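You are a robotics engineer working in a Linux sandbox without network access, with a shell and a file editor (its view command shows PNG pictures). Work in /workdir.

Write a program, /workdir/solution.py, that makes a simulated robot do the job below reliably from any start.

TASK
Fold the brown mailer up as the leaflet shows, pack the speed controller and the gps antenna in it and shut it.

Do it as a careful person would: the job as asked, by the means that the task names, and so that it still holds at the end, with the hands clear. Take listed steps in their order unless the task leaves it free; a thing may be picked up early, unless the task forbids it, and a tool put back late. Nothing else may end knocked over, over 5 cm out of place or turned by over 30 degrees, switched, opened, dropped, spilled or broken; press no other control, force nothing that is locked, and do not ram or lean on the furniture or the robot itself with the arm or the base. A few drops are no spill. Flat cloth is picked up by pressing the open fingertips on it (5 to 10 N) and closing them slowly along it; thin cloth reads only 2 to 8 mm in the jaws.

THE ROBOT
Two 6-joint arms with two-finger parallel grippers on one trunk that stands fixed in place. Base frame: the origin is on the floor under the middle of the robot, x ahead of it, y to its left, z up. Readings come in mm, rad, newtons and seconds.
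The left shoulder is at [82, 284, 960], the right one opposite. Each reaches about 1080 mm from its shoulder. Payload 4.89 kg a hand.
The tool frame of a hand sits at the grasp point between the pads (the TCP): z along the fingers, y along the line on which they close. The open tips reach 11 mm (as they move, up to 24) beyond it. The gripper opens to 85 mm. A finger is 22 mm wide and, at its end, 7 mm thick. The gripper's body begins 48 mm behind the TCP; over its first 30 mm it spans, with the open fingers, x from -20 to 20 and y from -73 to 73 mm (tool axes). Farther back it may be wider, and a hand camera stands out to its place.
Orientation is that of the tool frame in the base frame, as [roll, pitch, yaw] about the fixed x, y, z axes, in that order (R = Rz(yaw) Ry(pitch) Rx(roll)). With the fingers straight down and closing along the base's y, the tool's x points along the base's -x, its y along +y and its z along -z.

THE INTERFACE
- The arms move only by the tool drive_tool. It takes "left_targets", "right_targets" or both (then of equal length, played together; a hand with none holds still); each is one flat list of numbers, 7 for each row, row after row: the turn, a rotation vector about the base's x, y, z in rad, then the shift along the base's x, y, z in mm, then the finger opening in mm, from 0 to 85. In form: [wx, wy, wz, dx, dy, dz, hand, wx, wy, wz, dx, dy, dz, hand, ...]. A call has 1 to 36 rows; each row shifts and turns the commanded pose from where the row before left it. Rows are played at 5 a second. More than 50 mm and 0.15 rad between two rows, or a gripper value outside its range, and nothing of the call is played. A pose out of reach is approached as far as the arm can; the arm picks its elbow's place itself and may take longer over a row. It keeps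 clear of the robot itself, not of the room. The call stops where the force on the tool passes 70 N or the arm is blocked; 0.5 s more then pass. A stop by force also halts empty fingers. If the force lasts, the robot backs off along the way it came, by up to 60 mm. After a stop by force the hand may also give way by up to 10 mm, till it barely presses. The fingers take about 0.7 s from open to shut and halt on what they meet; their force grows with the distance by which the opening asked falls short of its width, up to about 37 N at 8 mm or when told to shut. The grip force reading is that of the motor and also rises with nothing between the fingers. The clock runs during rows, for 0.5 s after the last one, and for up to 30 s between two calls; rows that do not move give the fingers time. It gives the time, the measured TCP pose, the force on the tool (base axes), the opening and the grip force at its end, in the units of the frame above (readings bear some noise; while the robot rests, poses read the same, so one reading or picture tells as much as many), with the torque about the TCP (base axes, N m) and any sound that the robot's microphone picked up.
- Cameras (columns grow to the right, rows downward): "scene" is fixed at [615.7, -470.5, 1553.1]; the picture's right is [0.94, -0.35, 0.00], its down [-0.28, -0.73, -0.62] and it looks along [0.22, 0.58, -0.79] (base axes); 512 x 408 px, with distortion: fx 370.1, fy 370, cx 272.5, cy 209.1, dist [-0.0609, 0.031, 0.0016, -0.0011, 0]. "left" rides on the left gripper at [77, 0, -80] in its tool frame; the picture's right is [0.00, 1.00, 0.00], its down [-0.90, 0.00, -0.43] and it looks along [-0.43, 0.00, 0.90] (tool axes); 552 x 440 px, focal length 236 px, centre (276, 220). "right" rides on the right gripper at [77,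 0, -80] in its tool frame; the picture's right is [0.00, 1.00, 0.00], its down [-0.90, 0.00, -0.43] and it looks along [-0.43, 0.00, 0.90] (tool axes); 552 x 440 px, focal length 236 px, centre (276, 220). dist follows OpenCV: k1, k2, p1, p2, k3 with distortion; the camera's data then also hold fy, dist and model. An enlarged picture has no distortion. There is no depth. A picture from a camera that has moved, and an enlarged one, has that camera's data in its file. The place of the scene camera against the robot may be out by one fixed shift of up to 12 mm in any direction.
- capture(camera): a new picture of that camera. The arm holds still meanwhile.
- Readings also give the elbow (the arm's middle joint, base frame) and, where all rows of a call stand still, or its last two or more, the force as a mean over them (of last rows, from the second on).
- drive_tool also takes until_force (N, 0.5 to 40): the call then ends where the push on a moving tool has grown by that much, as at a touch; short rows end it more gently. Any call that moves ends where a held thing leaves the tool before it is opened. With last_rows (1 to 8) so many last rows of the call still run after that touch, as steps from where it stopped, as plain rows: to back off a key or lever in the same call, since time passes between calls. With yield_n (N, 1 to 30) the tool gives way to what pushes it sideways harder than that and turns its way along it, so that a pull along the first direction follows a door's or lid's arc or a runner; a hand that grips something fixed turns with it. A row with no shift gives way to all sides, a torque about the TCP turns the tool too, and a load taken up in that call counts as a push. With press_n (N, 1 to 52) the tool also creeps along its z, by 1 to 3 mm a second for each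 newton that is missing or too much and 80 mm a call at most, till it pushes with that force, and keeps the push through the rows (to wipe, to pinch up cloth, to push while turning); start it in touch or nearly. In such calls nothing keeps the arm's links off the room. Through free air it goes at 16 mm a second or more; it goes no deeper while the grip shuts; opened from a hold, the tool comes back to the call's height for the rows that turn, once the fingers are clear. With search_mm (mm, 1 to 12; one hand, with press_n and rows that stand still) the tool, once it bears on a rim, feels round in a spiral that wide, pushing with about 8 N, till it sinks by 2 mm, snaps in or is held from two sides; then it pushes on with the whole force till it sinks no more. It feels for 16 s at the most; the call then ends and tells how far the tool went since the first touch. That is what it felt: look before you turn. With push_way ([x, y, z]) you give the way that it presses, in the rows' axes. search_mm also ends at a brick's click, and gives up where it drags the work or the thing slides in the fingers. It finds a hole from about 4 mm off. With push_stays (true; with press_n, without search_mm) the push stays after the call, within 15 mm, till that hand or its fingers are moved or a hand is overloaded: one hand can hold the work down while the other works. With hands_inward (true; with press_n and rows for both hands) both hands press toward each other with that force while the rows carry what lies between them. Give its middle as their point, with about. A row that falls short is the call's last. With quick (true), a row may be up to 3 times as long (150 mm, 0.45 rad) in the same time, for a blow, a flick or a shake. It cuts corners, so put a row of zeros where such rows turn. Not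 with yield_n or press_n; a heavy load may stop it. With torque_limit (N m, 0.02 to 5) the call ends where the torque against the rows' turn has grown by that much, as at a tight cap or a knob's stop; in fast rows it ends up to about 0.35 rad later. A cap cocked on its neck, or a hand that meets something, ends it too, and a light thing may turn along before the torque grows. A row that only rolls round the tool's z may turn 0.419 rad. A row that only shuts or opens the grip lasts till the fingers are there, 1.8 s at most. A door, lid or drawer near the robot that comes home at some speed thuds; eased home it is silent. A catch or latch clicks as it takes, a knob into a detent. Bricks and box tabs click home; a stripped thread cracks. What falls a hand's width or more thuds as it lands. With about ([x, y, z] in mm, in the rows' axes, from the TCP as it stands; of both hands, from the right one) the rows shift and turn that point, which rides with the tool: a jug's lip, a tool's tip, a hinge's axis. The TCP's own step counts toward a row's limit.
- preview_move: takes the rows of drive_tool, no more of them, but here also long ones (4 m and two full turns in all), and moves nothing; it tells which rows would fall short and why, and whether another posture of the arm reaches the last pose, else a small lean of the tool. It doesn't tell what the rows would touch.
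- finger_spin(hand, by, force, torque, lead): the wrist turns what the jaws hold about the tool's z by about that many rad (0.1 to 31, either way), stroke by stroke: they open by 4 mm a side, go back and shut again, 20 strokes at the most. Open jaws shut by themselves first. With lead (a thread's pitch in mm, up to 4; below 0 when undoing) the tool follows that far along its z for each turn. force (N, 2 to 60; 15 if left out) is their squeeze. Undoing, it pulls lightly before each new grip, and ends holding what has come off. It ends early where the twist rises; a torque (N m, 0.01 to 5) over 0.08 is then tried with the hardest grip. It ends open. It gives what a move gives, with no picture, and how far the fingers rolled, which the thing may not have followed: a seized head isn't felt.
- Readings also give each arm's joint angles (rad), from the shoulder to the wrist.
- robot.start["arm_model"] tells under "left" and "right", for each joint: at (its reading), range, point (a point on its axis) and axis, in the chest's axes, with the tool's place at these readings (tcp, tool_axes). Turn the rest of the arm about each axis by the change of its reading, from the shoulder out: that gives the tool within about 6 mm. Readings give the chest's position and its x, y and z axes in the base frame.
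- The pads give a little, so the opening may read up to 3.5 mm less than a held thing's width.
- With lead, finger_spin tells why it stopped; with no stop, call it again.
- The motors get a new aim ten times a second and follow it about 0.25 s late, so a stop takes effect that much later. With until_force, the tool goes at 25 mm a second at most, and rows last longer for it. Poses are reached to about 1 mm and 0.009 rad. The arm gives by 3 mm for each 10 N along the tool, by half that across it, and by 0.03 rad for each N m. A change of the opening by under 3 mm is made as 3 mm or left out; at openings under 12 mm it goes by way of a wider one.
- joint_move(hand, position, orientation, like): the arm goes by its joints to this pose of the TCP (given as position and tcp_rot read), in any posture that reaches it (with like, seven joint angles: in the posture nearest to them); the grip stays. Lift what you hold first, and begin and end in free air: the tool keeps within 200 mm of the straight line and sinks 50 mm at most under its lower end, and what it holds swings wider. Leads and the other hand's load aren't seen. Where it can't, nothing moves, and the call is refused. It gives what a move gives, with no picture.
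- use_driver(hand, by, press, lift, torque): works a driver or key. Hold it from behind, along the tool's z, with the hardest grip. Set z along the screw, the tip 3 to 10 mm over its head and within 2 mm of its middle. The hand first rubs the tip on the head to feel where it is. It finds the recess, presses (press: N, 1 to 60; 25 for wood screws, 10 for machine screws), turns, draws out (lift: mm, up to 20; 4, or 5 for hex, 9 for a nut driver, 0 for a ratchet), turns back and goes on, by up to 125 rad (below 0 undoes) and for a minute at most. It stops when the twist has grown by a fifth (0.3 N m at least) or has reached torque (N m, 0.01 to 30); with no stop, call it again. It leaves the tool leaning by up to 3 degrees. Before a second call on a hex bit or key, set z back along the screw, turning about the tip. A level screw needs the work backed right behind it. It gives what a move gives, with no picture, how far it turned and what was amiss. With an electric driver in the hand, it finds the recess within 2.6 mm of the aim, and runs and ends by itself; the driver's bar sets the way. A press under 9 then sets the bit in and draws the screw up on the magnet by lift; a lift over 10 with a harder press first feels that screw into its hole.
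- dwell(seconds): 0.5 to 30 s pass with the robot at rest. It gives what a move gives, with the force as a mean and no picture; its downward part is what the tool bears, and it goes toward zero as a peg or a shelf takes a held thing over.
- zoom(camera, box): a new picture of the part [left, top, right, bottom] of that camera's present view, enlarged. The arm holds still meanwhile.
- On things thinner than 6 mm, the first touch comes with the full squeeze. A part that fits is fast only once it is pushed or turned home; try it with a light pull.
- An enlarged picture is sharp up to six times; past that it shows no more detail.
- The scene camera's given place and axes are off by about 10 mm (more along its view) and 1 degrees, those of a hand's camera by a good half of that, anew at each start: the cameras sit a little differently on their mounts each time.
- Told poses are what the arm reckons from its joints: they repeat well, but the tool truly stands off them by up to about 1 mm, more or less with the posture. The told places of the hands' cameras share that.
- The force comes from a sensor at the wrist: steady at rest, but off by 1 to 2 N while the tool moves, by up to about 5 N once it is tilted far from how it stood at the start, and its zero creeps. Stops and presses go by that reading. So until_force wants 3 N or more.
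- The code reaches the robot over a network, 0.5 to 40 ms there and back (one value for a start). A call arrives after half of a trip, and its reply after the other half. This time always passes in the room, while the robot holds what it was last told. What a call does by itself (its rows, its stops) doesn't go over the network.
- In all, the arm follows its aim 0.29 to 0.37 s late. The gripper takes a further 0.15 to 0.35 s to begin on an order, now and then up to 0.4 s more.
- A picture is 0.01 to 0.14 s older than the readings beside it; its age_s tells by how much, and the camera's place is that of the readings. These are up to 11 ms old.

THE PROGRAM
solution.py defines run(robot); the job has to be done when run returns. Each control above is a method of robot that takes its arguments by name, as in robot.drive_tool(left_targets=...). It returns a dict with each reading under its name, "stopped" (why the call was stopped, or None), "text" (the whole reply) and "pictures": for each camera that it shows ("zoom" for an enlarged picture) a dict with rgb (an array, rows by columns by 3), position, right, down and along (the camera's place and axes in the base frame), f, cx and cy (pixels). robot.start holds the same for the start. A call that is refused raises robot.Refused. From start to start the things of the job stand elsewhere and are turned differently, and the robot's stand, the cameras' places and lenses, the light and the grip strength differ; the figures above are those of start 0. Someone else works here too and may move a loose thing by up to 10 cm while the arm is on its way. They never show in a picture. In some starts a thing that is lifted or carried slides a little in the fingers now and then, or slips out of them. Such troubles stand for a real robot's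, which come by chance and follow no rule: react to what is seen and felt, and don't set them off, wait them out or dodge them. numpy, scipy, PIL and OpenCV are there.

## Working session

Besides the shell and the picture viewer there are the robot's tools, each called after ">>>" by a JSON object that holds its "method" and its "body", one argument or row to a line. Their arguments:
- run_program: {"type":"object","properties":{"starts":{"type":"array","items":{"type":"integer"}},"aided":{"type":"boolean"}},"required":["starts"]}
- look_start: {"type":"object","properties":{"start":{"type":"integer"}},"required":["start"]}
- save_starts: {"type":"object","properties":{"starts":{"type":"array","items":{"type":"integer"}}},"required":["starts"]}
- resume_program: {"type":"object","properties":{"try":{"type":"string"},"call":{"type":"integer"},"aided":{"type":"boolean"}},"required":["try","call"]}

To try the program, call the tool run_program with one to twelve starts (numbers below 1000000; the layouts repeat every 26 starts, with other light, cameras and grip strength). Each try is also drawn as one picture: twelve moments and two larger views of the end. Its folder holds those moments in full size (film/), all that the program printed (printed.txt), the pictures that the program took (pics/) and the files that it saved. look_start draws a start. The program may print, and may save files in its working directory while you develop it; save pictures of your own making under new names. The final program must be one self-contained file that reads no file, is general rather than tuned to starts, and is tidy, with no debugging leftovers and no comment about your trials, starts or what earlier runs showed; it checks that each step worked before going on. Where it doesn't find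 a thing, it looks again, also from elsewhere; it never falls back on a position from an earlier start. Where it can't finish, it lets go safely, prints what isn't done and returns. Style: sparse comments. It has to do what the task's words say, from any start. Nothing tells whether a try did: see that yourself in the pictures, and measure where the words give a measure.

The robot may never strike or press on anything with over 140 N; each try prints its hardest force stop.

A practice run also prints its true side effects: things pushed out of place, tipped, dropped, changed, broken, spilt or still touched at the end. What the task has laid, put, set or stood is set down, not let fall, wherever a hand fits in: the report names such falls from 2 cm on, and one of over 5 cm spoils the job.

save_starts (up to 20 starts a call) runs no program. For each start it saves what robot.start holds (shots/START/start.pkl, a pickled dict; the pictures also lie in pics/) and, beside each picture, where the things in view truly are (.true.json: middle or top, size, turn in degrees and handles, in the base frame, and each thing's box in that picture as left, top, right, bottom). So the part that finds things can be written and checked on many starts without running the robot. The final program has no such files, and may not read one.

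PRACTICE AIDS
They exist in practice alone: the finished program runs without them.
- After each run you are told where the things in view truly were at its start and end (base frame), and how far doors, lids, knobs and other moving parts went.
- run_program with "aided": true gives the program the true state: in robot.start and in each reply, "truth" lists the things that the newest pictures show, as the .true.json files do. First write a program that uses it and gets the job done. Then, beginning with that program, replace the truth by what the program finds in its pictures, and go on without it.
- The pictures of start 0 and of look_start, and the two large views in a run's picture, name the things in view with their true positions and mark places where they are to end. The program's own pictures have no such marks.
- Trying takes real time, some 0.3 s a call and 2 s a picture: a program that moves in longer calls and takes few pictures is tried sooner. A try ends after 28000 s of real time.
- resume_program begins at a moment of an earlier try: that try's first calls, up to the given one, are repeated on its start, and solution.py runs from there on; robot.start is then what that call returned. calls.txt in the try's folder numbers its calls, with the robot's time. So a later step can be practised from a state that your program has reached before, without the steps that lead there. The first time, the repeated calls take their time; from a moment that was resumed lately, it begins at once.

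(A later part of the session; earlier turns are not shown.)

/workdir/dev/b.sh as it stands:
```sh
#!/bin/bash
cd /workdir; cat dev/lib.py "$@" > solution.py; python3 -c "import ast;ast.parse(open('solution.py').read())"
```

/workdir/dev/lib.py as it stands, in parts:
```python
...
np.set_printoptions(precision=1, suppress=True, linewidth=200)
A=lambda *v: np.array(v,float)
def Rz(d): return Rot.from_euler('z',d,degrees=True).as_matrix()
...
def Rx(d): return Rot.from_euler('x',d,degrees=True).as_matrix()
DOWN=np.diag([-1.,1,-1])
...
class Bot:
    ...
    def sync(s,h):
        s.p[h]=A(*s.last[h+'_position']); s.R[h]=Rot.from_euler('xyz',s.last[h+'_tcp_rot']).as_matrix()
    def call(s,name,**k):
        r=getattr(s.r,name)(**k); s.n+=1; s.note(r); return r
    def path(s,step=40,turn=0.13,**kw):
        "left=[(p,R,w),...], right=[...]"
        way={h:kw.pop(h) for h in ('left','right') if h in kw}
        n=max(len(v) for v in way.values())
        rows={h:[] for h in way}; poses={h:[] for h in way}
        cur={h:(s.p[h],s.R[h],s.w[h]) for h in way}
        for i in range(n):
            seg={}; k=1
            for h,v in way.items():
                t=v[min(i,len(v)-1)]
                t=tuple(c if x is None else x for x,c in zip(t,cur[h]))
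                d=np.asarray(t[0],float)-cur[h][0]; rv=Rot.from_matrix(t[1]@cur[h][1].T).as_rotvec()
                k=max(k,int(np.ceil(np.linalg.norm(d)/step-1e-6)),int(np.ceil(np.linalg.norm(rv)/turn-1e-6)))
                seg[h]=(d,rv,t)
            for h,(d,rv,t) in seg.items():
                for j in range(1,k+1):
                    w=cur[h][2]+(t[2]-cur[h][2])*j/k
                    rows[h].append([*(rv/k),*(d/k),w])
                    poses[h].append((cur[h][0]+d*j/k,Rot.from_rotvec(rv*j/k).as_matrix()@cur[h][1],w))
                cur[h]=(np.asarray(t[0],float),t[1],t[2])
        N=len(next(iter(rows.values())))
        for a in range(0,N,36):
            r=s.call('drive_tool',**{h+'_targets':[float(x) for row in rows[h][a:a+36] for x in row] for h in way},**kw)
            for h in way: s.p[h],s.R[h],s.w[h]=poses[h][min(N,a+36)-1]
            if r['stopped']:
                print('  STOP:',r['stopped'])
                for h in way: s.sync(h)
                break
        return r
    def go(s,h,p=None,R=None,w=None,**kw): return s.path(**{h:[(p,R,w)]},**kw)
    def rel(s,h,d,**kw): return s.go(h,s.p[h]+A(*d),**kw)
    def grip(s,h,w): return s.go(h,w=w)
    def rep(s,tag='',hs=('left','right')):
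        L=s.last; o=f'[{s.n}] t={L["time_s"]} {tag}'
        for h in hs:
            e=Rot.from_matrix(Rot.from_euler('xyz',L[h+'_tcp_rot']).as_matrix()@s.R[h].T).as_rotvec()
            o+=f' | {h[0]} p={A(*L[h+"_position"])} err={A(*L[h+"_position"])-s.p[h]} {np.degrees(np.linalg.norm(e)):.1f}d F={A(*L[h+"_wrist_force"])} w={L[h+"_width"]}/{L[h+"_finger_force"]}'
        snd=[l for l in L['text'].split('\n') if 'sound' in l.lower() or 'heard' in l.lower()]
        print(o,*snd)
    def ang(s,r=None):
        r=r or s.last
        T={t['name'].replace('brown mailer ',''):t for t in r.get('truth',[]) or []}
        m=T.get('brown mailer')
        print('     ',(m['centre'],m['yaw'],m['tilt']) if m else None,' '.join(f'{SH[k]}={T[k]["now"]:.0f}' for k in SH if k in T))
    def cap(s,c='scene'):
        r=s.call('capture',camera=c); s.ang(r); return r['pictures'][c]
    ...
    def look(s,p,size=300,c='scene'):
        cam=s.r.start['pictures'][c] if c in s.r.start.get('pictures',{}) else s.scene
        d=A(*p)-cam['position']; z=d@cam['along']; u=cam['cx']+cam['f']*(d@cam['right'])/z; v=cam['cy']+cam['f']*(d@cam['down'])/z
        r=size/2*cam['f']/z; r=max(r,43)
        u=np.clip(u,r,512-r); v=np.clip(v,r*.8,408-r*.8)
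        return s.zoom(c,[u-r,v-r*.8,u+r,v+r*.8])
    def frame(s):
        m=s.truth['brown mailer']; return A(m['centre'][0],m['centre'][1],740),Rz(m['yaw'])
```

View /workdir/tmp/a.png

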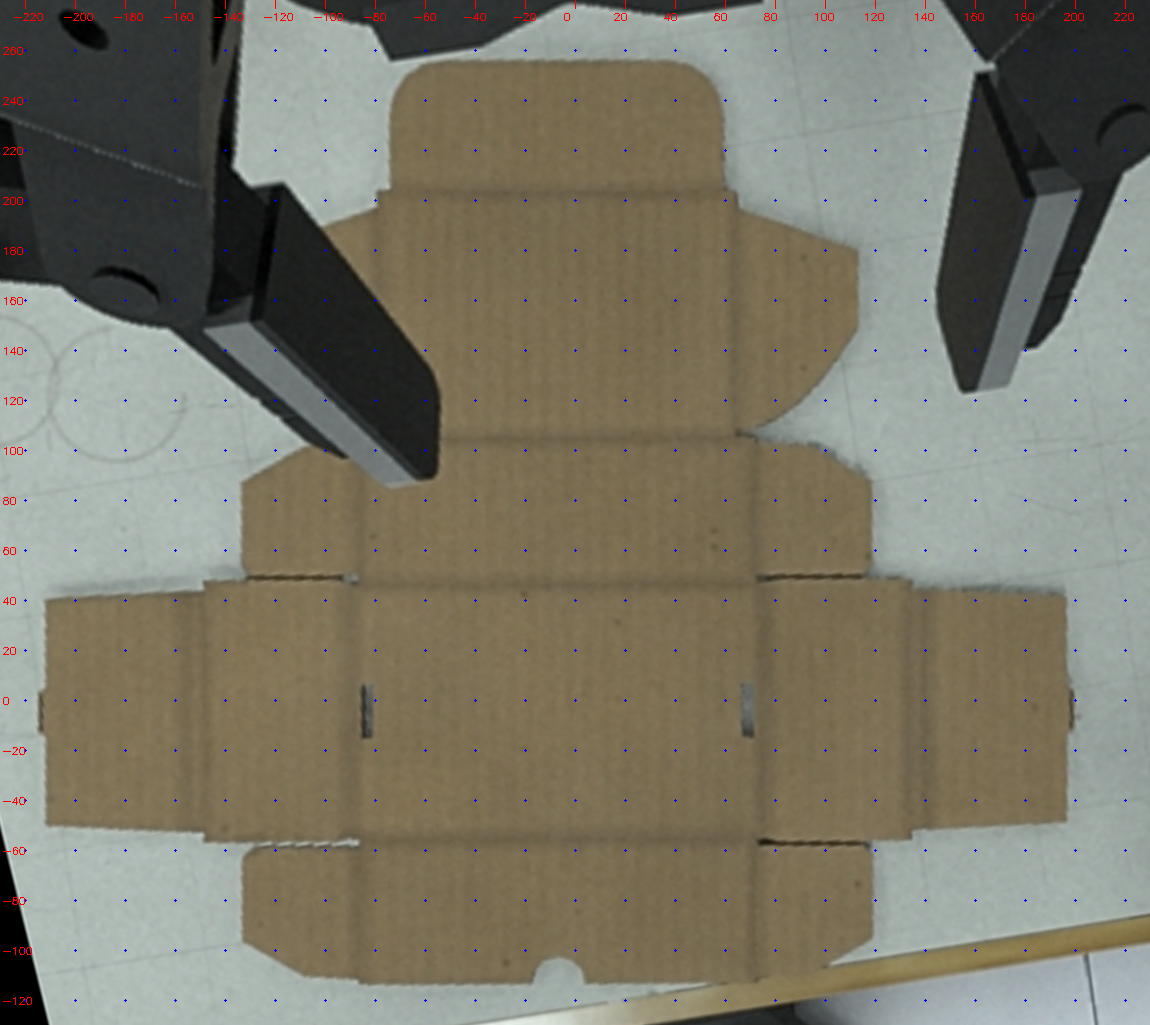

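View /workdir/tmp/b.png

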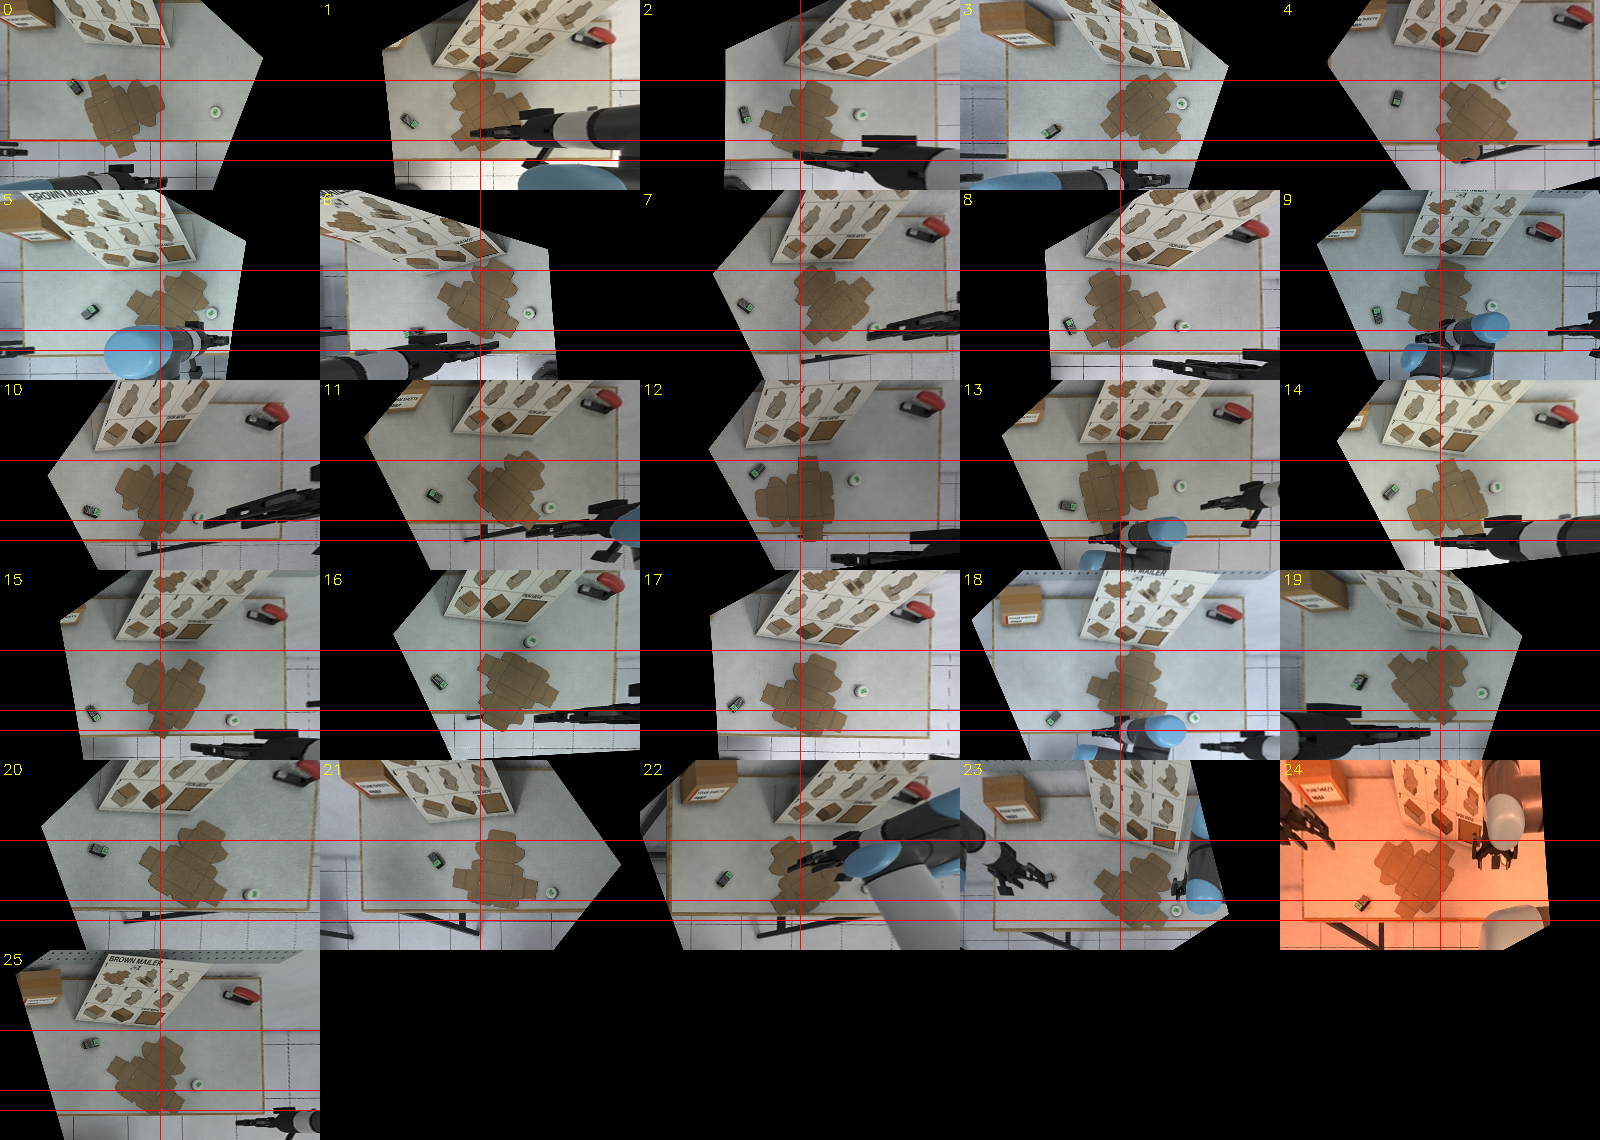

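```bash
cd /workdir; python3 - <<'E'
s=open('dev/lib.py').read()
s=s.replace("A=lambda","_LOG=open('log.txt','w')\ndef print(*a):\n    _LOG.write(' '.join(str(x) for x in a)+'\\n'); _LOG.flush()\nA=lambda",1)
s=s.replace("""            if r['stopped']:
                print('  STOP:',r['stopped'])
""","""            odd=[l for l in r['text'].split('\\n') if not any(l.startswith(k) for k in ('time_s','left_','right_','chest','left joints allow','right joints allow'))]
            if odd: print('  NOTE',s.n,*odd)
            if r['stopped'] or any('reach' in l or 'short' in l for l in odd):
""")
s=s.replace("""o+=f' | {h[0]} p={A(*L[h+"_position"])} err=""","""o+=f' | {h[0]} p={s.loc(A(*L[h+"_position"]))} e=""")
s=s.replace("    def rep(","    def loc(s,p): return p\n    def rep(")
open('dev/lib.py','w').write(s)
E
cat > dev/e2.py <<'E'
def run(robot):
    b=Bot(robot); c,M=b.frame()
    H=('right',)
    b.go('right',c+A(0,0,80),DOWN,60); b.rep('',H)
    r=b.rel('right',(0,0,-70),until_force=4,step=10); b.rep('touch',H)
    b.rel('right',(0,0,0)); b.rep('',H)
    b.rel('right',(0,0,-2)); b.rep('',H)
    b.rel('right',(0,0,-2)); b.rep('',H)
    b.rel('right',(0,60,0),step=10); b.rep('drag',H); b.ang(); b.cap()
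    b.go('right',R=Rz(9)@DOWN,turn=.05); b.rep('turn',H); b.ang()
    b.go('right',A(770,0,b.p['right'][2]),step=10); b.rep('drag',H); b.ang()
    b.rel('right',(0,0,60)); b.rep('',H); b.cap()
    b.go('right',A(700,-250,900),DOWN,0)
    b.cap(); c,M=b.frame()
    b.go('left',A(700,200,900),DOWN,0)
    b.go('left',c+A(0,0,60),Rx(-20)@DOWN,0); b.rep()
    b.rel('left',(0,0,-50),until_force=8,step=10); b.rep('touch')
    b.rel('left',(0,0,-3)); b.rep()
    b.look(c,300)
E
dev/b.sh dev/e2.py; cat > dev/l.sh <<'E'
#!/bin/bash
cd /workdir; d=$(ls -dt runs/* | head -1); echo $d; f=$(find $d -name log.txt); cat $f | cut -c1-260; tail -5 $d/printed.txt; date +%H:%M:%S
E
chmod +x dev/l.sh
```

```text
(no output)
```

>>> {"method": "run_program", "body": {
  "starts": [21],
  "aided": true
}}

```text
start 21: the program ran to its end; ended at 30 s after 18 calls; force stops 0; side effects: rp mailer is still touched; picture: runs/006_start21/film.png
truly, at the start (base frame, mm): brown mailer middle [763.0, -111.0, 741.0], turned -99.0 degrees; speed controller middle [878.0, 175.0, 748.0], turned -142.0 degrees; brown mailer inside top [767.0, -112.0, 743.0], turned -99.0 degrees; gps antenna middle [714.0, -391.0, 748.0], turned 34.0 degrees
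truly, at the end (base frame, mm): brown mailer middle [773.0, -51.0, 741.0], turned -101.0 degrees; speed controller middle [880.0, 178.0, 748.0], turned -141.0 degrees; brown mailer inside top [777.0, -52.0, 743.0], turned -101.0 degrees; gps antenna middle [714.0, -391.0, 748.0], turned 34.0 degrees; brown mailer front wall middle [694.0, -35.0, 742.0], turned to 0.2 degrees (shut 90.0, open 0.0); brown mailer back wall middle [853.0, -67.0, 741.0], turned to 0.0 degrees (shut 90.0, open 0.0); brown mailer left outer wall middle [795.0, 60.0, 741.0], turned to 0.0 degrees (shut 90.0, open 0.0); brown mailer right outer wall middle [751.0, -162.0, 742.0], turned to 0.0 degrees (shut 90.0, open 0.0); brown mailer left front ear middle [715.0, 65.0, 742.0], turned to 0.2 degrees (shut 90.0, open 0.0); brown mailer left back ear middle [871.0, 34.0, 742.0], turned to 0.2 degrees (shut 90.0, open 0.0); brown mailer right front ear middle [675.0, -136.0, 742.0], turned to 0.0 degrees (shut 90.0, open 0.0); brown mailer right back ear middle [832.0, -167.0, 742.0], turned to 0.0 degrees (shut 90.0, open 0.0); brown mailer left wall top middle [801.0, 92.0, 742.0], turned to 0.1 degrees (shut 90.0, open 0.0); brown mailer right wall top middle [745.0, -194.0, 742.0], turned to 0.0 degrees (shut 90.0, open 0.0); brown mailer lid middle [931.0, -82.0, 742.0], turned to -0.0 degrees (shut 90.0, open 0.0); brown mailer right inner wall middle [739.0, -225.0, 742.0], turned to 0.0 degrees (shut 90.0, open 0.0)
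truly, parts that move: brown mailer front wall turns from 90 (shut) to 0 (open) degrees: 0 at the start, 0 to 0.2 on the way, 0.2 at the end; brown mailer back wall turns from 90 (shut) to 0 (open) degrees: -0 at the start, -0 to -0 on the way, 0 at the end; brown mailer left outer wall turns from 90 (shut) to 0 (open) degrees: -0 at the start, -0 to 0.1 on the way, 0 at the end; brown mailer right outer wall turns from 90 (shut) to 0 (open) degrees: -0 at the start, -0 to 0.2 on the way, 0 at the end; brown mailer left front ear turns from 90 (shut) to 0 (open) degrees: -0 at the start, -0 to 0.2 on the way, 0.2 at the end; brown mailer right front ear turns from 90 (shut) to 0 (open) degrees: -0 at the start, -0 to -0 on the way, 0 at the end; brown mailer left back ear turns from 90 (shut) to 0 (open) degrees: 0 at the start, 0 to 0.2 on the way, 0.2 at the end; brown mailer right back ear turns from 90 (shut) to 0 (open) degrees: 0 at the start, 0 to 0 on the way, 0 at the end
```

```bash
/workdir/dev/l.sh; ls /workdir/runs/*/ | tail -12
```

```text
runs/006_start21
[1] t=5.1  | r p=[ 762.3 -111.2  821.6] e=[-0.7 -0.2  1.6] 0.4d F=[-0.1 -1.1 -0.7] w=61.6/0.0
  NOTE 2 stopped in row 7 (right hand): the force on the tool changed by as much as was asked; the commanded pose now lies on the row's line, as far along as the tool got
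[2] t=8.5 touch | r p=[ 762.1 -111.5  762.3] e=[0. 0. 0.] 0.0d F=[ 0.2 -0.4  1.2] w=59.3/0.3
[3] t=10.2  | r p=[ 762.6 -111.3  762.2] e=[ 0.5  0.2 -0.1] 0.0d F=[-0.6 -1.7  2.9] w=59.3/0.3
[4] t=11.0  | r p=[ 762.6 -111.1  762. ] e=[0.5 0.4 1.7] 0.2d F=[ 0.7 -2.   5.9] w=59.5/1.6
[5] t=11.8  | r p=[ 762.6 -110.9  761.7] e=[0.5 0.6 3.4] 0.1d F=[-2.6 -1.3 10.1] w=60.1/2.7
[6] t=13.7 drag | r p=[763.  -52.  761.2] e=[ 0.9 -0.5  2.9] 0.5d F=[ 0.2 -5.2  8.7] w=60.8/3.2
      ([765.0, -78.0, 741.0], -101.0, 0) rfe=0 FW=0 row=0 rwt=0 lfe=0 rbe=0 low=0 BW=0 lwt=0 liw=0 lbe=0 LID=-0
      ([765.0, -78.0, 741.0], -101.0, 0) rfe=0 FW=0 row=0 rwt=0 lfe=0 rbe=0 low=0 BW=0 lwt=0 liw=0 lbe=0 LID=-0
[8] t=15.1 turn | r p=[762.5 -50.8 761.7] e=[0.4 0.7 3.4] 0.8d F=[-2.1 -1.7  8.3] w=60.1/2.1
      ([765.0, -78.0, 741.0], -101.0, 0) rfe=0 FW=0 row=0 rwt=0 lfe=0 rbe=0 low=0 BW=0 lwt=0 liw=0 lbe=0 LID=-0
[9] t=17.0 drag | r p=[770.5  -0.7 761.5] e=[ 0.5 -0.7  3.2] 0.5d F=[-2.2 -4.5  9.4] w=60.3/3.4
      ([773.0, -51.0, 741.0], -101.0, 0) rfe=0 FW=0 row=0 lfe=0 rbe=0 low=0 BW=0 lwt=0 liw=0 lbe=0 lw=0 LID=-0
[10] t=18.0  | r p=[770.1   0.7 816.9] e=[ 0.1  0.7 -1.4] 0.1d F=[ 0.1 -0.5 -1. ] w=59.3/0.0
      ([773.0, -51.0, 742.0], -101.0, 0) rfe=0 FW=0 row=0 lfe=0 rbe=0 low=0 BW=0 lwt=0 liw=0 lbe=0 lw=0 LID=-0
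      ([773.0, -51.0, 742.0], -101.0, 0) rfe=0 FW=0 row=0 riw=0 lfe=0 low=0 BW=0 lwt=0 lbe=0 LID=-0 rw=0 TF=-0
[15] t=26.4  | l p=[772.8 -51.5 799.6] e=[-0.2 -0.5 -0.4] 0.2d F=[-0.2  0.7 -1.7] w=0.0/21.3 | r p=[ 700.  -249.7  898.5] e=[ 0.   0.3 -1.5] 0.1d F=[ 0.2 -0.1 -1. ] w=0.0/21.6
  NOTE 16 stopped in row 5 (left hand): the force on the tool changed by as much as was asked; the commanded pose now lies on the row's line, as far along as the tool got
[16] t=28.9 touch | l p=[773.1 -50.2 766.8] e=[0. 0. 0.] 0.0d F=[-1.1  1.2 -0.2] w=0.0/21.1 | r p=[ 700.2 -249.2  898.7] e=[ 0.2  0.8 -1.3] 0.0d F=[ 0.5 -0.9 -0.7] w=0.0/21.5
[17] t=29.7  | l p=[773.2 -50.4 766.1] e=[ 0.1 -0.2  2.3] 0.2d F=[-2.   1.8  5.3] w=0.0/20.7 | r p=[ 700.  -249.2  898.9] e=[ 0.   0.8 -1.1] 0.0d F=[ 0.5 -0.9 -0.9] w=0.0/21.4
      ([773.0, -51.0, 741.0], -101.0, 0) rfe=0 FW=0 row=0 rwt=0 riw=0 lfe=0 low=0 BW=0 lwt=0 liw=0 lbe=0 LID=-0
14:11:37
pics
printed.txt
solution.py

/workdir/runs/006_start21/:
calls.txt
film
film.png
log.txt
pics
printed.txt
solution.py
```

```bash
cd /workdir; cat >> dev/lib.py <<'E'
    def setframe(s,c=None,M=None):
        if c is None: c,M=s.frame()
        s.c,s.M=c,M; s.loc=lambda p: s.M.T@(p-s.c)
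    def P(s,tip,spin=0,lean=0,to=0,w=0,off=(0,0,0)):
        R=s.M@ori(spin,lean,to)
        return (s.c+s.M@A(*tip)-R@(A(0,0,tiplen(w))+A(*off)),R,w)
    def mv(s,h,*poses,**kw): return s.path(**{h:list(poses)},**kw)
    def tip(s,h):
        L=s.last; R=Rot.from_euler('xyz',L[h+'_tcp_rot']).as_matrix()
        return s.loc(A(*L[h+'_position'])+R[:,2]*tiplen(L[h+'_width']))
    def say(s,tag='',hs='lr'):
        L=s.last; o=f'[{s.n}] {L["time_s"]:.0f}s {tag}'
        for h in ('left','right'):
            if h[0] in hs: o+=f' | {h[0]} tip={s.tip(h)} e={s.M.T@(A(*L[h+"_position"])-s.p[h])} F={s.M.T@A(*L[h+"_wrist_force"])} w={L[h+"_width"]}'
        print(o); s.ang()
D0=np.array([[0,-1,0],[-1,0,0],[0,0,-1.]])
def ori(spin=0,lean=0,to=0):
    a=np.radians(to)
    return Rot.from_rotvec(np.radians(lean)*A(-np.sin(a),np.cos(a),0)).as_matrix()@Rz(spin)@D0
def tiplen(w): return 11+np.sqrt(57.5**2-(37-(85.4-w)/2)**2)-44
cosd=lambda d: np.cos(np.radians(d)); sind=lambda d: np.sin(np.radians(d))
E
cat > dev/e3.py <<'E'
def run(robot):
    b=Bot(robot); b.cap(); b.setframe()
    b.scene=robot.start['pictures'].get('scene') or b.cap()
    b.rel('left',(0,0,20))
    b.mv('left',b.P((-45,30,20),0,35,160),b.P((-45,30,6),0,35,160)); b.rel('left',(0,0,-4)); b.say()
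    b.mv('right',b.P((50,-122,60),90),b.P((50,-122,10),90)); b.say()
    b.rel('right',(0,0,-15),until_force=3,step=2); b.say('table')
    z=b.tip('right')[2]+0.5
    b.mv('right',b.P((50,-122,z),90))
    b.mv('right',b.P((50,-105,z),90),until_force=3,step=1); b.say('edge')
    y=b.tip('right')[1]+0.5
    for a in (5,10,20,30):
        b.mv('right',b.P((50,y+58*(1-cosd(a)),z+58*sind(a)),90),step=2); b.say(a)
    b.look(b.c,300)
E
dev/b.sh dev/e3.py
```

```text
(no output)
```

>>> {"method": "resume_program", "body": {
  "try": "006_start21",
  "call": 17,
  "aided": true
}}

```text
start 21: the program ran to its end; ended at 49 s after 14 calls; force stops 0; side effects: rp mailer is still touched; picture: runs/007_start21/film.png
truly, at the start (base frame, mm): brown mailer middle [763.0, -111.0, 741.0], turned -99.0 degrees; speed controller middle [878.0, 175.0, 748.0], turned -142.0 degrees; brown mailer inside top [767.0, -112.0, 743.0], turned -99.0 degrees; gps antenna middle [714.0, -391.0, 748.0], turned 34.0 degrees
truly, at the end (base frame, mm): brown mailer middle [775.0, -52.0, 741.0], turned -101.0 degrees; speed controller middle [881.0, 178.0, 748.0], turned -141.0 degrees; brown mailer inside top [779.0, -52.0, 743.0], turned -101.0 degrees; gps antenna middle [714.0, -391.0, 748.0], turned 34.0 degrees; brown mailer left back ear middle [872.0, 35.0, 742.0], turned to 0.2 degrees (shut 90.0, open 0.0); brown mailer left outer wall middle [796.0, 60.0, 741.0], turned to 0.0 degrees (shut 90.0, open 0.0); brown mailer front wall middle [696.0, -37.0, 742.0], turned to -0.0 degrees (shut 90.0, open 0.0); brown mailer back wall middle [855.0, -66.0, 742.0], turned to 0.0 degrees (shut 90.0, open 0.0); brown mailer right front ear middle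 [678.0, -138.0, 742.0], turned to 0.0 degrees (shut 90.0, open 0.0); brown mailer left wall top middle [802.0, 92.0, 742.0], turned to 0.1 degrees (shut 90.0, open 0.0); brown mailer left front ear middle [716.0, 64.0, 742.0], turned to 0.2 degrees (shut 90.0, open 0.0); brown mailer left inner wall middle [808.0, 123.0, 742.0], turned to 0.0 degrees (shut 90.0, open 0.0); brown mailer left lid wing middle [950.0, 11.0, 742.0], turned to 0.2 degrees (shut 90.0, open 0.0); brown mailer right outer wall middle [755.0, -163.0, 742.0], turned to 0.0 degrees (shut 90.0, open 0.0); brown mailer lid middle [933.0, -81.0, 742.0], turned to -0.0 degrees (shut 90.0, open 0.0); brown mailer right wall top middle [749.0, -195.0, 742.0], turned to 0.0 degrees (shut 90.0, open 0.0)
truly, parts that move: brown mailer front wall turns from 90 (shut) to 0 (open) degrees: 0 at the start, 0 to 0.2 on the way, -0 at the end; brown mailer back wall turns from 90 (shut) to 0 (open) degrees: -0 at the start, -0 to -0 on the way, 0 at the end; brown mailer left outer wall turns from 90 (shut) to 0 (open) degrees: -0 at the start, -0 to 0.1 on the way, 0 at the end; brown mailer right outer wall turns from 90 (shut) to 0 (open) degrees: -0 at the start, -0 to 0.2 on the way, 0 at the end; brown mailer left front ear turns from 90 (shut) to 0 (open) degrees: -0 at the start, -0 to 0.2 on the way, 0.2 at the end; brown mailer right front ear turns from 90 (shut) to 0 (open) degrees: -0 at the start, -0 to -0 on the way, 0 at the end; brown mailer left back ear turns from 90 (shut) to 0 (open) degrees: 0 at the start, 0 to 0.2 on the way, 0.2 at the end; brown mailer right back ear turns from 90 (shut) to 0 (open) degrees: 0 at the start, 0 to 0 on the way, 0 at the end
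```

```bash
/workdir/dev/l.sh
```

```text
runs/007_start21
      ([773.0, -51.0, 741.0], -101.0, 0) rfe=0 FW=0 row=0 rwt=0 riw=0 lfe=0 low=0 BW=0 lwt=0 liw=0 lbe=0 LID=-0
      ([773.0, -51.0, 741.0], -101.0, 0) rfe=0 FW=0 row=0 rwt=0 riw=0 lfe=0 low=0 BW=0 lwt=0 liw=0 lbe=0 LID=-0
[5] 34s  | l tip=[-43.4  30.6   5.7] e=[1.4 0.7 3.6] F=[-0.8 -5.3 10.3] w=0.0 | r tip=[208.3 -34.  134.9] e=[ 0.  -0.2  0.1] F=[ 0.3  0.7 -0.5] w=0.0
      ([774.0, -51.0, 741.0], -101.0, 0) FW=0 row=0 rwt=0 riw=0 lfe=0 low=0 BW=0 lwt=0 liw=0 lbe=0 lw=0 LID=-0
[6] 37s  | l tip=[-43.4  30.7   5.7] e=[1.4 0.8 3.6] F=[-1.  -5.1 10.9] w=0.0 | r tip=[  49.6 -122.5   10.4] e=[-0.5 -0.5  0.4] F=[ 0.4  0.3 -0.4] w=0.0
      ([774.0, -51.0, 741.0], -101.0, 0) rfe=0 FW=0 row=0 rwt=0 lfe=0 low=0 BW=0 lwt=0 liw=0 lbe=0 lw=0 LID=-0
  NOTE 7 stopped in row 7 (right hand): the force on the tool changed by as much as was asked; the commanded pose now lies on the row's line, as far along as the tool got
[7] 39s table | l tip=[-43.3  30.7   6.7] e=[1.5 0.8 4.6] F=[-0.4 -1.4  0.2] w=0.0 | r tip=[  49.5 -122.4   -0.3] e=[0. 0. 0.] F=[ 0.6 -0.1  0.6] w=0.0
      ([774.0, -51.0, 741.0], -101.0, 0) rfe=0 FW=0 row=0 rwt=0 lfe=0 low=0 BW=0 lwt=0 liw=0 lbe=0 lw=0 LID=-0
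  NOTE 9 stopped in row 10 (right hand): the force on the tool changed by as much as was asked; the commanded pose now lies on the row's line, as far along as the tool got
[9] 42s edge | l tip=[-43.4  31.1   7.1] e=[1.5 1.2 5. ] F=[-0.4 -0.4 -1.5] w=0.0 | r tip=[  49.7 -114.6   -0.1] e=[0. 0. 0.] F=[ 0.7  0.  -0.2] w=0.0
      ([775.0, -52.0, 741.0], -101.0, 0) rfe=0 FW=-0 row=0 rwt=0 lfe=0 low=0 BW=0 lwt=0 liw=0 lbe=0 lw=0 LID=-0
[10] 44s 5 | l tip=[-43.4  31.1   7.2] e=[1.5 1.2 5.1] F=[-0.  -0.5 -1.8] w=0.0 | r tip=[  50.5 -113.8    5.3] e=[0.5 0.1 0. ] F=[ 0.3  0.2 -1.2] w=0.0
      ([775.0, -52.0, 741.0], -101.0, 0) rfe=0 FW=-0 row=0 rwt=0 lfe=0 low=0 BW=0 lwt=0 liw=0 lbe=0 lw=0 LID=-0
[11] 45s 10 | l tip=[-43.4  31.1   7.2] e=[1.5 1.2 5.1] F=[-0.6 -0.8 -1.6] w=0.0 | r tip=[  50.3 -113.8   10.5] e=[ 0.3 -0.6  0.2] F=[ 0.2 -0.1 -1.2] w=0.0
      ([775.0, -52.0, 741.0], -101.0, 0) rfe=0 FW=-0 row=0 rwt=0 lfe=0 low=0 BW=0 lwt=0 liw=0 lbe=0 lw=0 LID=-0
[12] 47s 20 | l tip=[-43.4  31.1   7.2] e=[1.5 1.2 5.1] F=[-0.  -0.4 -1.8] w=0.0 | r tip=[  50.8 -110.5   20.4] e=[0.7 0.1 0.4] F=[-0.1 -0.3 -0.7] w=0.0
      ([775.0, -52.0, 741.0], -101.0, 0) rfe=0 FW=-0 row=0 rwt=0 lfe=0 low=0 BW=0 lwt=0 liw=0 lbe=0 lw=0 LID=-0
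[13] 48s 30 | l tip=[-43.5  31.1   7.2] e=[1.4 1.2 5.1] F=[-0.2 -0.7 -1.8] w=0.0 | r tip=[  50.6 -106.5   28.4] e=[ 0.6 -0.1 -0.8] F=[ 0.4  0.3 -1.1] w=0.0
      ([775.0, -52.0, 741.0], -101.0, 0) rfe=0 FW=-0 row=0 rwt=0 lfe=0 low=0 BW=0 lwt=0 liw=0 lbe=0 lw=0 LID=-0
      ([775.0, -52.0, 741.0], -101.0, 0) rfe=0 FW=-0 row=0 rwt=0 lfe=0 low=0 BW=0 lwt=0 liw=0 lbe=0 lw=0 LID=-0
14:14:02
```

```bash
cd /workdir; cat >> dev/lib.py <<'E'
def hold(b,h,n=12,way=(0,0,-1),rows=6,stay=True):
    r=b.call('drive_tool',**{h+'_targets':[0,0,0,0,0,0,b.w[h]]*rows},press_n=n,push_way=[float(x) for x in way],push_stays=stay)
    odd=[l for l in r['text'].split('\n') if not any(l.startswith(k) for k in ('time_s','left_','right_','chest','left joints allow','right joints allow'))]
    if odd: print('  NOTE',b.n,*odd)
    b.sync(h)
E
cat > dev/e3.py <<'E'
def run(robot):
    b=Bot(robot); b.cap(); b.setframe()
    b.scene=robot.start['pictures'].get('scene') or b.cap()
    b.rel('left',(0,0,20))
    b.mv('left',b.P((-45,30,20),0,35,160),b.P((-45,30,8),0,35,160)); hold(b,'left',15); b.say()
    b.mv('right',b.P((50,-122,60),90),b.P((50,-122,10),90)); b.say()
    b.rel('right',(0,0,-15),until_force=3,step=2); b.say('table')
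    z=b.tip('right')[2]+0.5
    b.mv('right',b.P((50,-122,z),90))
    b.mv('right',b.P((50,-105,z),90),until_force=3,step=1); b.say('edge')
    y=b.tip('right')[1]+1.5
    for a in (0,5,10,20,30):
        b.mv('right',b.P((50,y+58*(1-cosd(a)),z+58*sind(a)),90),step=2); b.say(a)
    b.look(b.c,300)
E
dev/b.sh dev/e3.py
```

```text
(no output)
```

>>> {"method": "resume_program", "body": {
  "try": "006_start21",
  "call": 17,
  "aided": true
}}

```text
start 21: the program ran to its end; ended at 51 s after 15 calls; force stops 0; side effects: rp mailer is still touched; picture: runs/008_start21/film.png
truly, at the start (base frame, mm): brown mailer middle [763.0, -111.0, 741.0], turned -99.0 degrees; speed controller middle [878.0, 175.0, 748.0], turned -142.0 degrees; brown mailer inside top [767.0, -112.0, 743.0], turned -99.0 degrees; gps antenna middle [714.0, -391.0, 748.0], turned 34.0 degrees
truly, at the end (base frame, mm): brown mailer middle [776.0, -52.0, 741.0], turned -100.0 degrees; speed controller middle [881.0, 178.0, 748.0], turned -141.0 degrees; brown mailer inside top [779.0, -52.0, 743.0], turned -100.0 degrees; gps antenna middle [714.0, -391.0, 748.0], turned 34.0 degrees; brown mailer left back ear middle [872.0, 35.0, 742.0], turned to 0.2 degrees (shut 90.0, open 0.0); brown mailer left outer wall middle [796.0, 59.0, 742.0], turned to 0.0 degrees (shut 90.0, open 0.0); brown mailer front wall middle [696.0, -37.0, 742.0], turned to 0.8 degrees (shut 90.0, open 0.0); brown mailer back wall middle [855.0, -66.0, 742.0], turned to 0.1 degrees (shut 90.0, open 0.0); brown mailer right front ear middle [679.0, -138.0, 742.0], turned to 0.0 degrees (shut 90.0, open 0.0); brown mailer left wall top middle [802.0, 92.0, 742.0], turned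 to 0.1 degrees (shut 90.0, open 0.0); brown mailer left front ear middle [716.0, 63.0, 742.0], turned to 0.2 degrees (shut 90.0, open 0.0); brown mailer left inner wall middle [808.0, 123.0, 742.0], turned to 0.0 degrees (shut 90.0, open 0.0); brown mailer left lid wing middle [950.0, 11.0, 742.0], turned to 0.2 degrees (shut 90.0, open 0.0); brown mailer right outer wall middle [755.0, -163.0, 742.0], turned to 0.1 degrees (shut 90.0, open 0.0); brown mailer lid middle [933.0, -81.0, 742.0], turned to -0.0 degrees (shut 90.0, open 0.0); brown mailer right wall top middle [749.0, -195.0, 742.0], turned to 0.0 degrees (shut 90.0, open 0.0)
truly, parts that move: brown mailer front wall turns from 90 (shut) to 0 (open) degrees: 0.2 at the start, 0.1 to 4.2 on the way, 0.8 at the end; brown mailer back wall turns from 90 (shut) to 0 (open) degrees: 0 at the start, 0 to 0.1 on the way, 0.1 at the end; brown mailer left outer wall turns from 90 (shut) to 0 (open) degrees: 0 at the start, 0 to 0 on the way, 0 at the end; brown mailer right outer wall turns from 90 (shut) to 0 (open) degrees: 0 at the start, 0 to 0.2 on the way, 0.1 at the end; brown mailer left front ear turns from 90 (shut) to 0 (open) degrees: 0.2 at the start, 0.2 to 0.2 on the way, 0.2 at the end; brown mailer left back ear turns from 90 (shut) to 0 (open) degrees: 0.2 at the start, 0.2 to 0.2 on the way, 0.2 at the end; brown mailer right front ear turns from 90 (shut) to 0 (open) degrees: 0 at the start, 0 to 0 on the way, 0 at the end; brown mailer right back ear turns from 90 (shut) to 0 (open) degrees: 0 at the start, 0 to 0 on the way, 0 at the end
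```

```bash
/workdir/dev/l.sh
```

```text
runs/008_start21
      ([773.0, -51.0, 741.0], -101.0, 0) rfe=0 FW=0 row=0 rwt=0 riw=0 lfe=0 rbe=0 low=0 BW=0 liw=0 lbe=0 lw=0 LID=-0
      ([773.0, -51.0, 741.0], -101.0, 0) rfe=0 FW=0 row=0 rwt=0 riw=0 lfe=0 rbe=0 low=0 BW=0 liw=0 lbe=0 lw=0 LID=-0
[5] 35s  | l tip=[-43.7  30.6   5.6] e=[0. 0. 0.] F=[-1.1 -7.  15. ] w=0.0 | r tip=[208.4 -34.1 135. ] e=[ 0.1 -0.3  0.2] F=[0.2 0.7 0. ] w=0.0
      ([774.0, -51.0, 741.0], -101.0, 0) rfe=0 FW=0 row=0 rwt=0 riw=0 lfe=0 rbe=0 low=0 BW=0 liw=0 lbe=0 lw=0 LID=-0
[6] 38s  | l tip=[-43.6  30.9   5.6] e=[0.1 0.2 0. ] F=[-1.  -6.5 15.2] w=0.0 | r tip=[  49.3 -121.8    9.9] e=[-0.7  0.2 -0.1] F=[ 0.5  0.3 -0.3] w=0.0
      ([774.0, -51.0, 741.0], -101.0, 0) rfe=0 FW=0 row=0 rwt=0 riw=0 lfe=0 rbe=0 low=0 BW=0 liw=0 lbe=0 lw=0 LID=-0
  NOTE 7 stopped in row 8 (right hand): the force on the tool changed by as much as was asked; the commanded pose now lies on the row's line, as far along as the tool got
[7] 40s table | l tip=[-43.6  31.    5.6] e=[0.  0.3 0. ] F=[-0.8 -6.  14.9] w=0.0 | r tip=[  49.7 -122.5    0.1] e=[0. 0. 0.] F=[ 0.6  0.4 -0.4] w=0.0
      ([774.0, -51.0, 741.0], -101.0, 0) rfe=0 FW=0 row=0 rwt=0 riw=0 lfe=0 rbe=0 low=0 BW=0 liw=0 lbe=0 lw=0 LID=-0
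  NOTE 9 stopped in row 11 (right hand): the force on the tool changed by as much as was asked; the commanded pose now lies on the row's line, as far along as the tool got
[9] 44s edge | l tip=[-43.6  31.9   5.4] e=[ 0.1  1.1 -0.2] F=[-0.7 -2.6 13.8] w=0.0 | r tip=[  50.8 -114.2    0.4] e=[0. 0. 0.] F=[ 0.6  0.3 -0.7] w=0.0
      ([775.0, -52.0, 741.0], -101.0, 0) rfe=0 FW=0 row=0 rwt=0 riw=0 lfe=0 rbe=0 low=0 BW=0 liw=0 lbe=0 lw=0 LID=-0
[10] 45s 0 | l tip=[-43.6  32.    5.4] e=[ 0.1  1.2 -0.2] F=[-0.7 -2.5 13.9] w=0.0 | r tip=[  49.5 -113.4   -0.3] e=[-0.5 -0.6 -0.9] F=[ 1.5 -2.6 -0.3] w=0.0
      ([775.0, -52.0, 741.0], -101.0, 0) rfe=0 FW=0 row=0 rwt=0 riw=0 lfe=0 rbe=0 low=0 BW=0 liw=0 lbe=0 lw=0 LID=-0
[11] 46s 5 | l tip=[-43.6  32.1   5.4] e=[ 0.   1.3 -0.2] F=[-0.7 -2.2 13.9] w=0.0 | r tip=[  49.3 -113.     4.5] e=[-0.7 -0.4 -1.2] F=[ 1.4 -2.7 -0.9] w=0.0
      ([775.0, -52.0, 742.0], -100.0, 0) rfe=0 FW=4 row=0 rwt=0 riw=0 lfe=0 rbe=0 low=0 BW=0 liw=0 lbe=0 lw=0 LID=-0
[12] 47s 10 | l tip=[-43.6  32.1   5.3] e=[ 0.1  1.2 -0.3] F=[ 0.1  0.2 14.1] w=0.0 | r tip=[  48.9 -111.2   10.4] e=[-1.   0.7 -0.3] F=[ 1.   0.2 -0.9] w=0.0
      ([776.0, -52.0, 741.0], -100.0, 0) rfe=0 FW=1 row=0 rwt=0 riw=0 lfe=0 rbe=0 low=0 BW=0 liw=0 lbe=0 lw=0 LID=-0
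[13] 49s 20 | l tip=[-43.7  32.    5.3] e=[-0.   1.2 -0.3] F=[-0.2 -0.5 15.7] w=0.0 | r tip=[  49.5 -109.8   20.3] e=[-0.5 -0.5 -0.1] F=[ 0.3  0.4 -0.8] w=0.0
      ([776.0, -52.0, 741.0], -100.0, 0) rfe=0 FW=1 row=0 rwt=0 riw=0 lfe=0 rbe=0 low=0 BW=0 liw=0 lbe=0 lw=0 LID=-0
[14] 51s 30 | l tip=[-43.7  32.    5.3] e=[-0.   1.2 -0.3] F=[ 0.   0.  15.3] w=0.0 | r tip=[  48.7 -105.    28.8] e=[-1.2  0.1 -0.8] F=[ 0.8  0.2 -0.9] w=0.0
      ([776.0, -52.0, 741.0], -100.0, 0) rfe=0 FW=1 row=0 rwt=0 riw=0 lfe=0 rbe=0 low=0 BW=0 liw=0 lbe=0 lw=0 LID=-0
      ([776.0, -52.0, 741.0], -100.0, 0) rfe=0 FW=1 row=0 rwt=0 riw=0 lfe=0 rbe=0 low=0 BW=0 liw=0 lbe=0 lw=0 LID=-0
14:15:25
```

```bash
cd /workdir; cat > dev/e3.py <<'E'
def run(robot):
    b=Bot(robot); b.cap(); b.setframe()
    b.scene=robot.start['pictures'].get('scene') or b.cap()
    b.rel('left',(0,0,20))
    b.mv('left',b.P((-45,30,20),0,25,160),b.P((-45,30,8),0,25,160)); hold(b,'left',25); b.say()
    b.mv('right',b.P((50,-122,60),90),b.P((50,-122,10),90))
    b.rel('right',(0,0,-15),until_force=3,step=2); b.say('table')
    z=b.tip('right')[2]
    b.mv('right',b.P((50,-119,z),90))
    hold(b,'right',8,b.M@A(0,1,0),stay=False); b.say('edge')
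    for k in range(6):
        b.rel('right',(0,0,5),step=1.5,press_n=8 if k<3 else 5,push_way=list(b.M@A(0,1,0))); b.sync('right'); b.say(k)
    b.look(b.c,300)
E
dev/b.sh dev/e3.py
```

```text
(no output)
```

>>> {"method": "resume_program", "body": {
  "try": "006_start21",
  "call": 17,
  "aided": true
}}

```text
start 21: the program ran to its end; ended at 52 s after 16 calls; force stops 0; side effects: rp mailer is still touched; picture: runs/009_start21/film.png
truly, at the start (base frame, mm): brown mailer middle [763.0, -111.0, 741.0], turned -99.0 degrees; speed controller middle [878.0, 175.0, 748.0], turned -142.0 degrees; brown mailer inside top [767.0, -112.0, 743.0], turned -99.0 degrees; gps antenna middle [714.0, -391.0, 748.0], turned 34.0 degrees
truly, at the end (base frame, mm): brown mailer middle [778.0, -52.0, 741.0], turned -100.0 degrees; brown mailer inside top [781.0, -53.0, 743.0], turned -100.0 degrees; gps antenna middle [714.0, -391.0, 748.0], turned 34.0 degrees; brown mailer front wall middle [698.0, -39.0, 742.0], turned to -0.0 degrees (shut 90.0, open 0.0); brown mailer left back ear middle [873.0, 35.0, 742.0], turned to 0.2 degrees (shut 90.0, open 0.0); brown mailer left outer wall middle [797.0, 59.0, 742.0], turned to 0.1 degrees (shut 90.0, open 0.0); brown mailer back wall middle [858.0, -66.0, 742.0], turned to 0.1 degrees (shut 90.0, open 0.0); brown mailer right front ear middle [682.0, -140.0, 742.0], turned to 0.0 degrees (shut 90.0, open 0.0); brown mailer left wall top middle [803.0, 91.0, 742.0], turned to 0.0 degrees (shut 90.0, open 0.0); brown mailer left front ear middle [717.0, 62.0, 742.0], turned to 0.2 degrees (shut 90.0, open 0.0); brown mailer right outer wall middle [758.0, -164.0, 742.0], turned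 to 0.1 degrees (shut 90.0, open 0.0); brown mailer left inner wall middle [808.0, 123.0, 742.0], turned to 0.0 degrees (shut 90.0, open 0.0); brown mailer left lid wing middle [952.0, 12.0, 742.0], turned to 0.2 degrees (shut 90.0, open 0.0); brown mailer lid middle [936.0, -80.0, 742.0], turned to -0.1 degrees (shut 90.0, open 0.0); brown mailer right wall top middle [753.0, -196.0, 742.0], turned to 0.0 degrees (shut 90.0, open 0.0); brown mailer right back ear middle [838.0, -167.0, 742.0], turned to 0.0 degrees (shut 90.0, open 0.0)
truly, parts that move: brown mailer front wall turns from 90 (shut) to 0 (open) degrees: 0.2 at the start, -0 to 7.1 on the way, -0 at the end; brown mailer back wall turns from 90 (shut) to 0 (open) degrees: 0 at the start, 0 to 0.1 on the way, 0.1 at the end; brown mailer left outer wall turns from 90 (shut) to 0 (open) degrees: 0 at the start, 0 to 0.1 on the way, 0.1 at the end; brown mailer right outer wall turns from 90 (shut) to 0 (open) degrees: 0 at the start, 0 to 0.1 on the way, 0.1 at the end; brown mailer left front ear turns from 90 (shut) to 0 (open) degrees: 0.2 at the start, 0.2 to 0.2 on the way, 0.2 at the end; brown mailer left back ear turns from 90 (shut) to 0 (open) degrees: 0.2 at the start, 0.2 to 0.2 on the way, 0.2 at the end; brown mailer right front ear turns from 90 (shut) to 0 (open) degrees: 0 at the start, 0 to 0 on the way, 0 at the end; brown mailer right back ear turns from 90 (shut) to 0 (open) degrees: 0 at the start, 0 to 0 on the way, 0 at the end
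```

```bash
/workdir/dev/l.sh
```

```text
runs/009_start21
      ([773.0, -51.0, 741.0], -101.0, 0) rfe=0 FW=0 row=0 rwt=0 riw=0 lfe=0 rbe=0 low=0 BW=0 liw=0 lbe=0 lw=0 LID=-0
      ([773.0, -51.0, 741.0], -101.0, 0) rfe=0 FW=0 row=0 rwt=0 riw=0 lfe=0 rbe=0 low=0 BW=0 liw=0 lbe=0 lw=0 LID=-0
[5] 35s  | l tip=[-43.7  30.8   4.3] e=[0. 0. 0.] F=[ -1.2 -11.2  25.9] w=0.0 | r tip=[208.4 -34.5 135.2] e=[ 0.1 -0.7  0.4] F=[ 0.7  0.3 -0.3] w=0.0
      ([774.0, -51.0, 741.0], -101.0, 0) rfe=0 FW=0 row=0 rwt=0 riw=0 lfe=0 rbe=0 low=0 BW=0 liw=0 lbe=0 lw=0 LID=-0
  NOTE 7 stopped in row 8 (right hand): the force on the tool changed by as much as was asked; the commanded pose now lies on the row's line, as far along as the tool got
[7] 40s table | l tip=[-43.7  31.3   4.3] e=[0.  0.5 0. ] F=[-0.8 -9.5 25.5] w=0.0 | r tip=[  49.4 -122.2   -0.4] e=[0. 0. 0.] F=[0.3 1.1 1.2] w=0.0
      ([774.0, -51.0, 741.0], -101.0, 0) rfe=0 FW=0 row=0 rwt=0 riw=0 lfe=0 rbe=0 low=0 BW=0 liw=0 lbe=0 lw=0 LID=-0
[9] 43s edge | l tip=[-43.7  32.6   4. ] e=[-0.   1.6 -0.3] F=[-0.9 -5.7 24.2] w=0.0 | r tip=[  50.5 -113.1   -0.4] e=[0. 0. 0.] F=[ 3.4 -5.9  2.5] w=0.0
      ([776.0, -52.0, 741.0], -101.0, 0) rfe=0 FW=-0 row=0 rwt=0 riw=0 lfe=0 rbe=0 low=0 BW=0 liw=0 lbe=0 lw=0 LID=-0
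[10] 44s 0 | l tip=[-44.1  33.2   4.1] e=[-0.3  2.3 -0.2] F=[-1.  -3.8 23.7] w=0.0 | r tip=[  51.3 -111.5    3. ] e=[0. 0. 0.] F=[ 3.8 -5.8 -1.4] w=0.0
      ([777.0, -52.0, 742.0], -100.0, 0) rfe=0 FW=3 row=0 rwt=0 riw=0 lfe=0 rbe=0 low=0 BW=0 liw=0 lbe=0 lw=0 LID=-0
[11] 46s 1 | l tip=[-44.   33.7   4.1] e=[-0.3  2.7 -0.2] F=[-0.7 -0.3 24.3] w=0.0 | r tip=[  51.1 -109.7    7.7] e=[0. 0. 0.] F=[ 2.4 -5.3 -1.1] w=0.0
      ([777.0, -52.0, 742.0], -100.0, 0) rfe=0 FW=7 row=0 rwt=0 riw=0 lfe=0 rbe=0 low=0 BW=0 liw=0 lbe=0 lw=0 LID=-0
[12] 47s 2 | l tip=[-44.   33.9   4. ] e=[-0.3  2.8 -0.3] F=[-0.5 -0.7 24.8] w=0.0 | r tip=[  50.1 -105.6   13.8] e=[0. 0. 0.] F=[ 0.6  0.  -0.7] w=0.0
      ([778.0, -52.0, 741.0], -100.0, 0) rfe=0 FW=-0 row=0 rwt=0 riw=0 lfe=0 rbe=0 low=0 BW=0 liw=0 lbe=0 lw=0 LID=-0
[13] 49s 3 | l tip=[-44.1  33.9   4. ] e=[-0.3  2.8 -0.3] F=[-0.4 -0.4 24.4] w=0.0 | r tip=[ 50.3 -99.9  19.2] e=[0. 0. 0.] F=[ 0.9 -0.1 -0.9] w=0.0
      ([778.0, -52.0, 741.0], -100.0, 0) rfe=0 FW=-0 row=0 rwt=0 riw=0 lfe=0 rbe=0 low=0 BW=0 liw=0 lbe=0 lw=0 LID=-0
[14] 50s 4 | l tip=[-44.1  33.9   4. ] e=[-0.3  2.8 -0.3] F=[-0.4 -0.4 24.2] w=0.0 | r tip=[ 50.8 -94.6  23.3] e=[0. 0. 0.] F=[ 0.6  0.3 -0.4] w=0.0
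      ([778.0, -52.0, 741.0], -100.0, 0) rfe=0 FW=-0 row=0 rwt=0 riw=0 lfe=0 rbe=0 low=0 BW=0 liw=0 lbe=0 lw=0 LID=-0
[15] 52s 5 | l tip=[-44.1  33.9   4. ] e=[-0.3  2.8 -0.3] F=[-0.3 -0.3 24.7] w=0.0 | r tip=[ 50.  -88.8  28.2] e=[0. 0. 0.] F=[ 0.4 -0.1 -0.8] w=0.0
      ([778.0, -52.0, 741.0], -100.0, 0) rfe=0 FW=-0 row=0 rwt=0 riw=0 lfe=0 rbe=0 low=0 BW=0 liw=0 lbe=0 lw=0 LID=-0
      ([778.0, -52.0, 741.0], -100.0, 0) rfe=0 FW=-0 row=0 rwt=0 riw=0 lfe=0 rbe=0 low=0 BW=0 liw=0 lbe=0 lw=0 LID=-0
14:17:21
```

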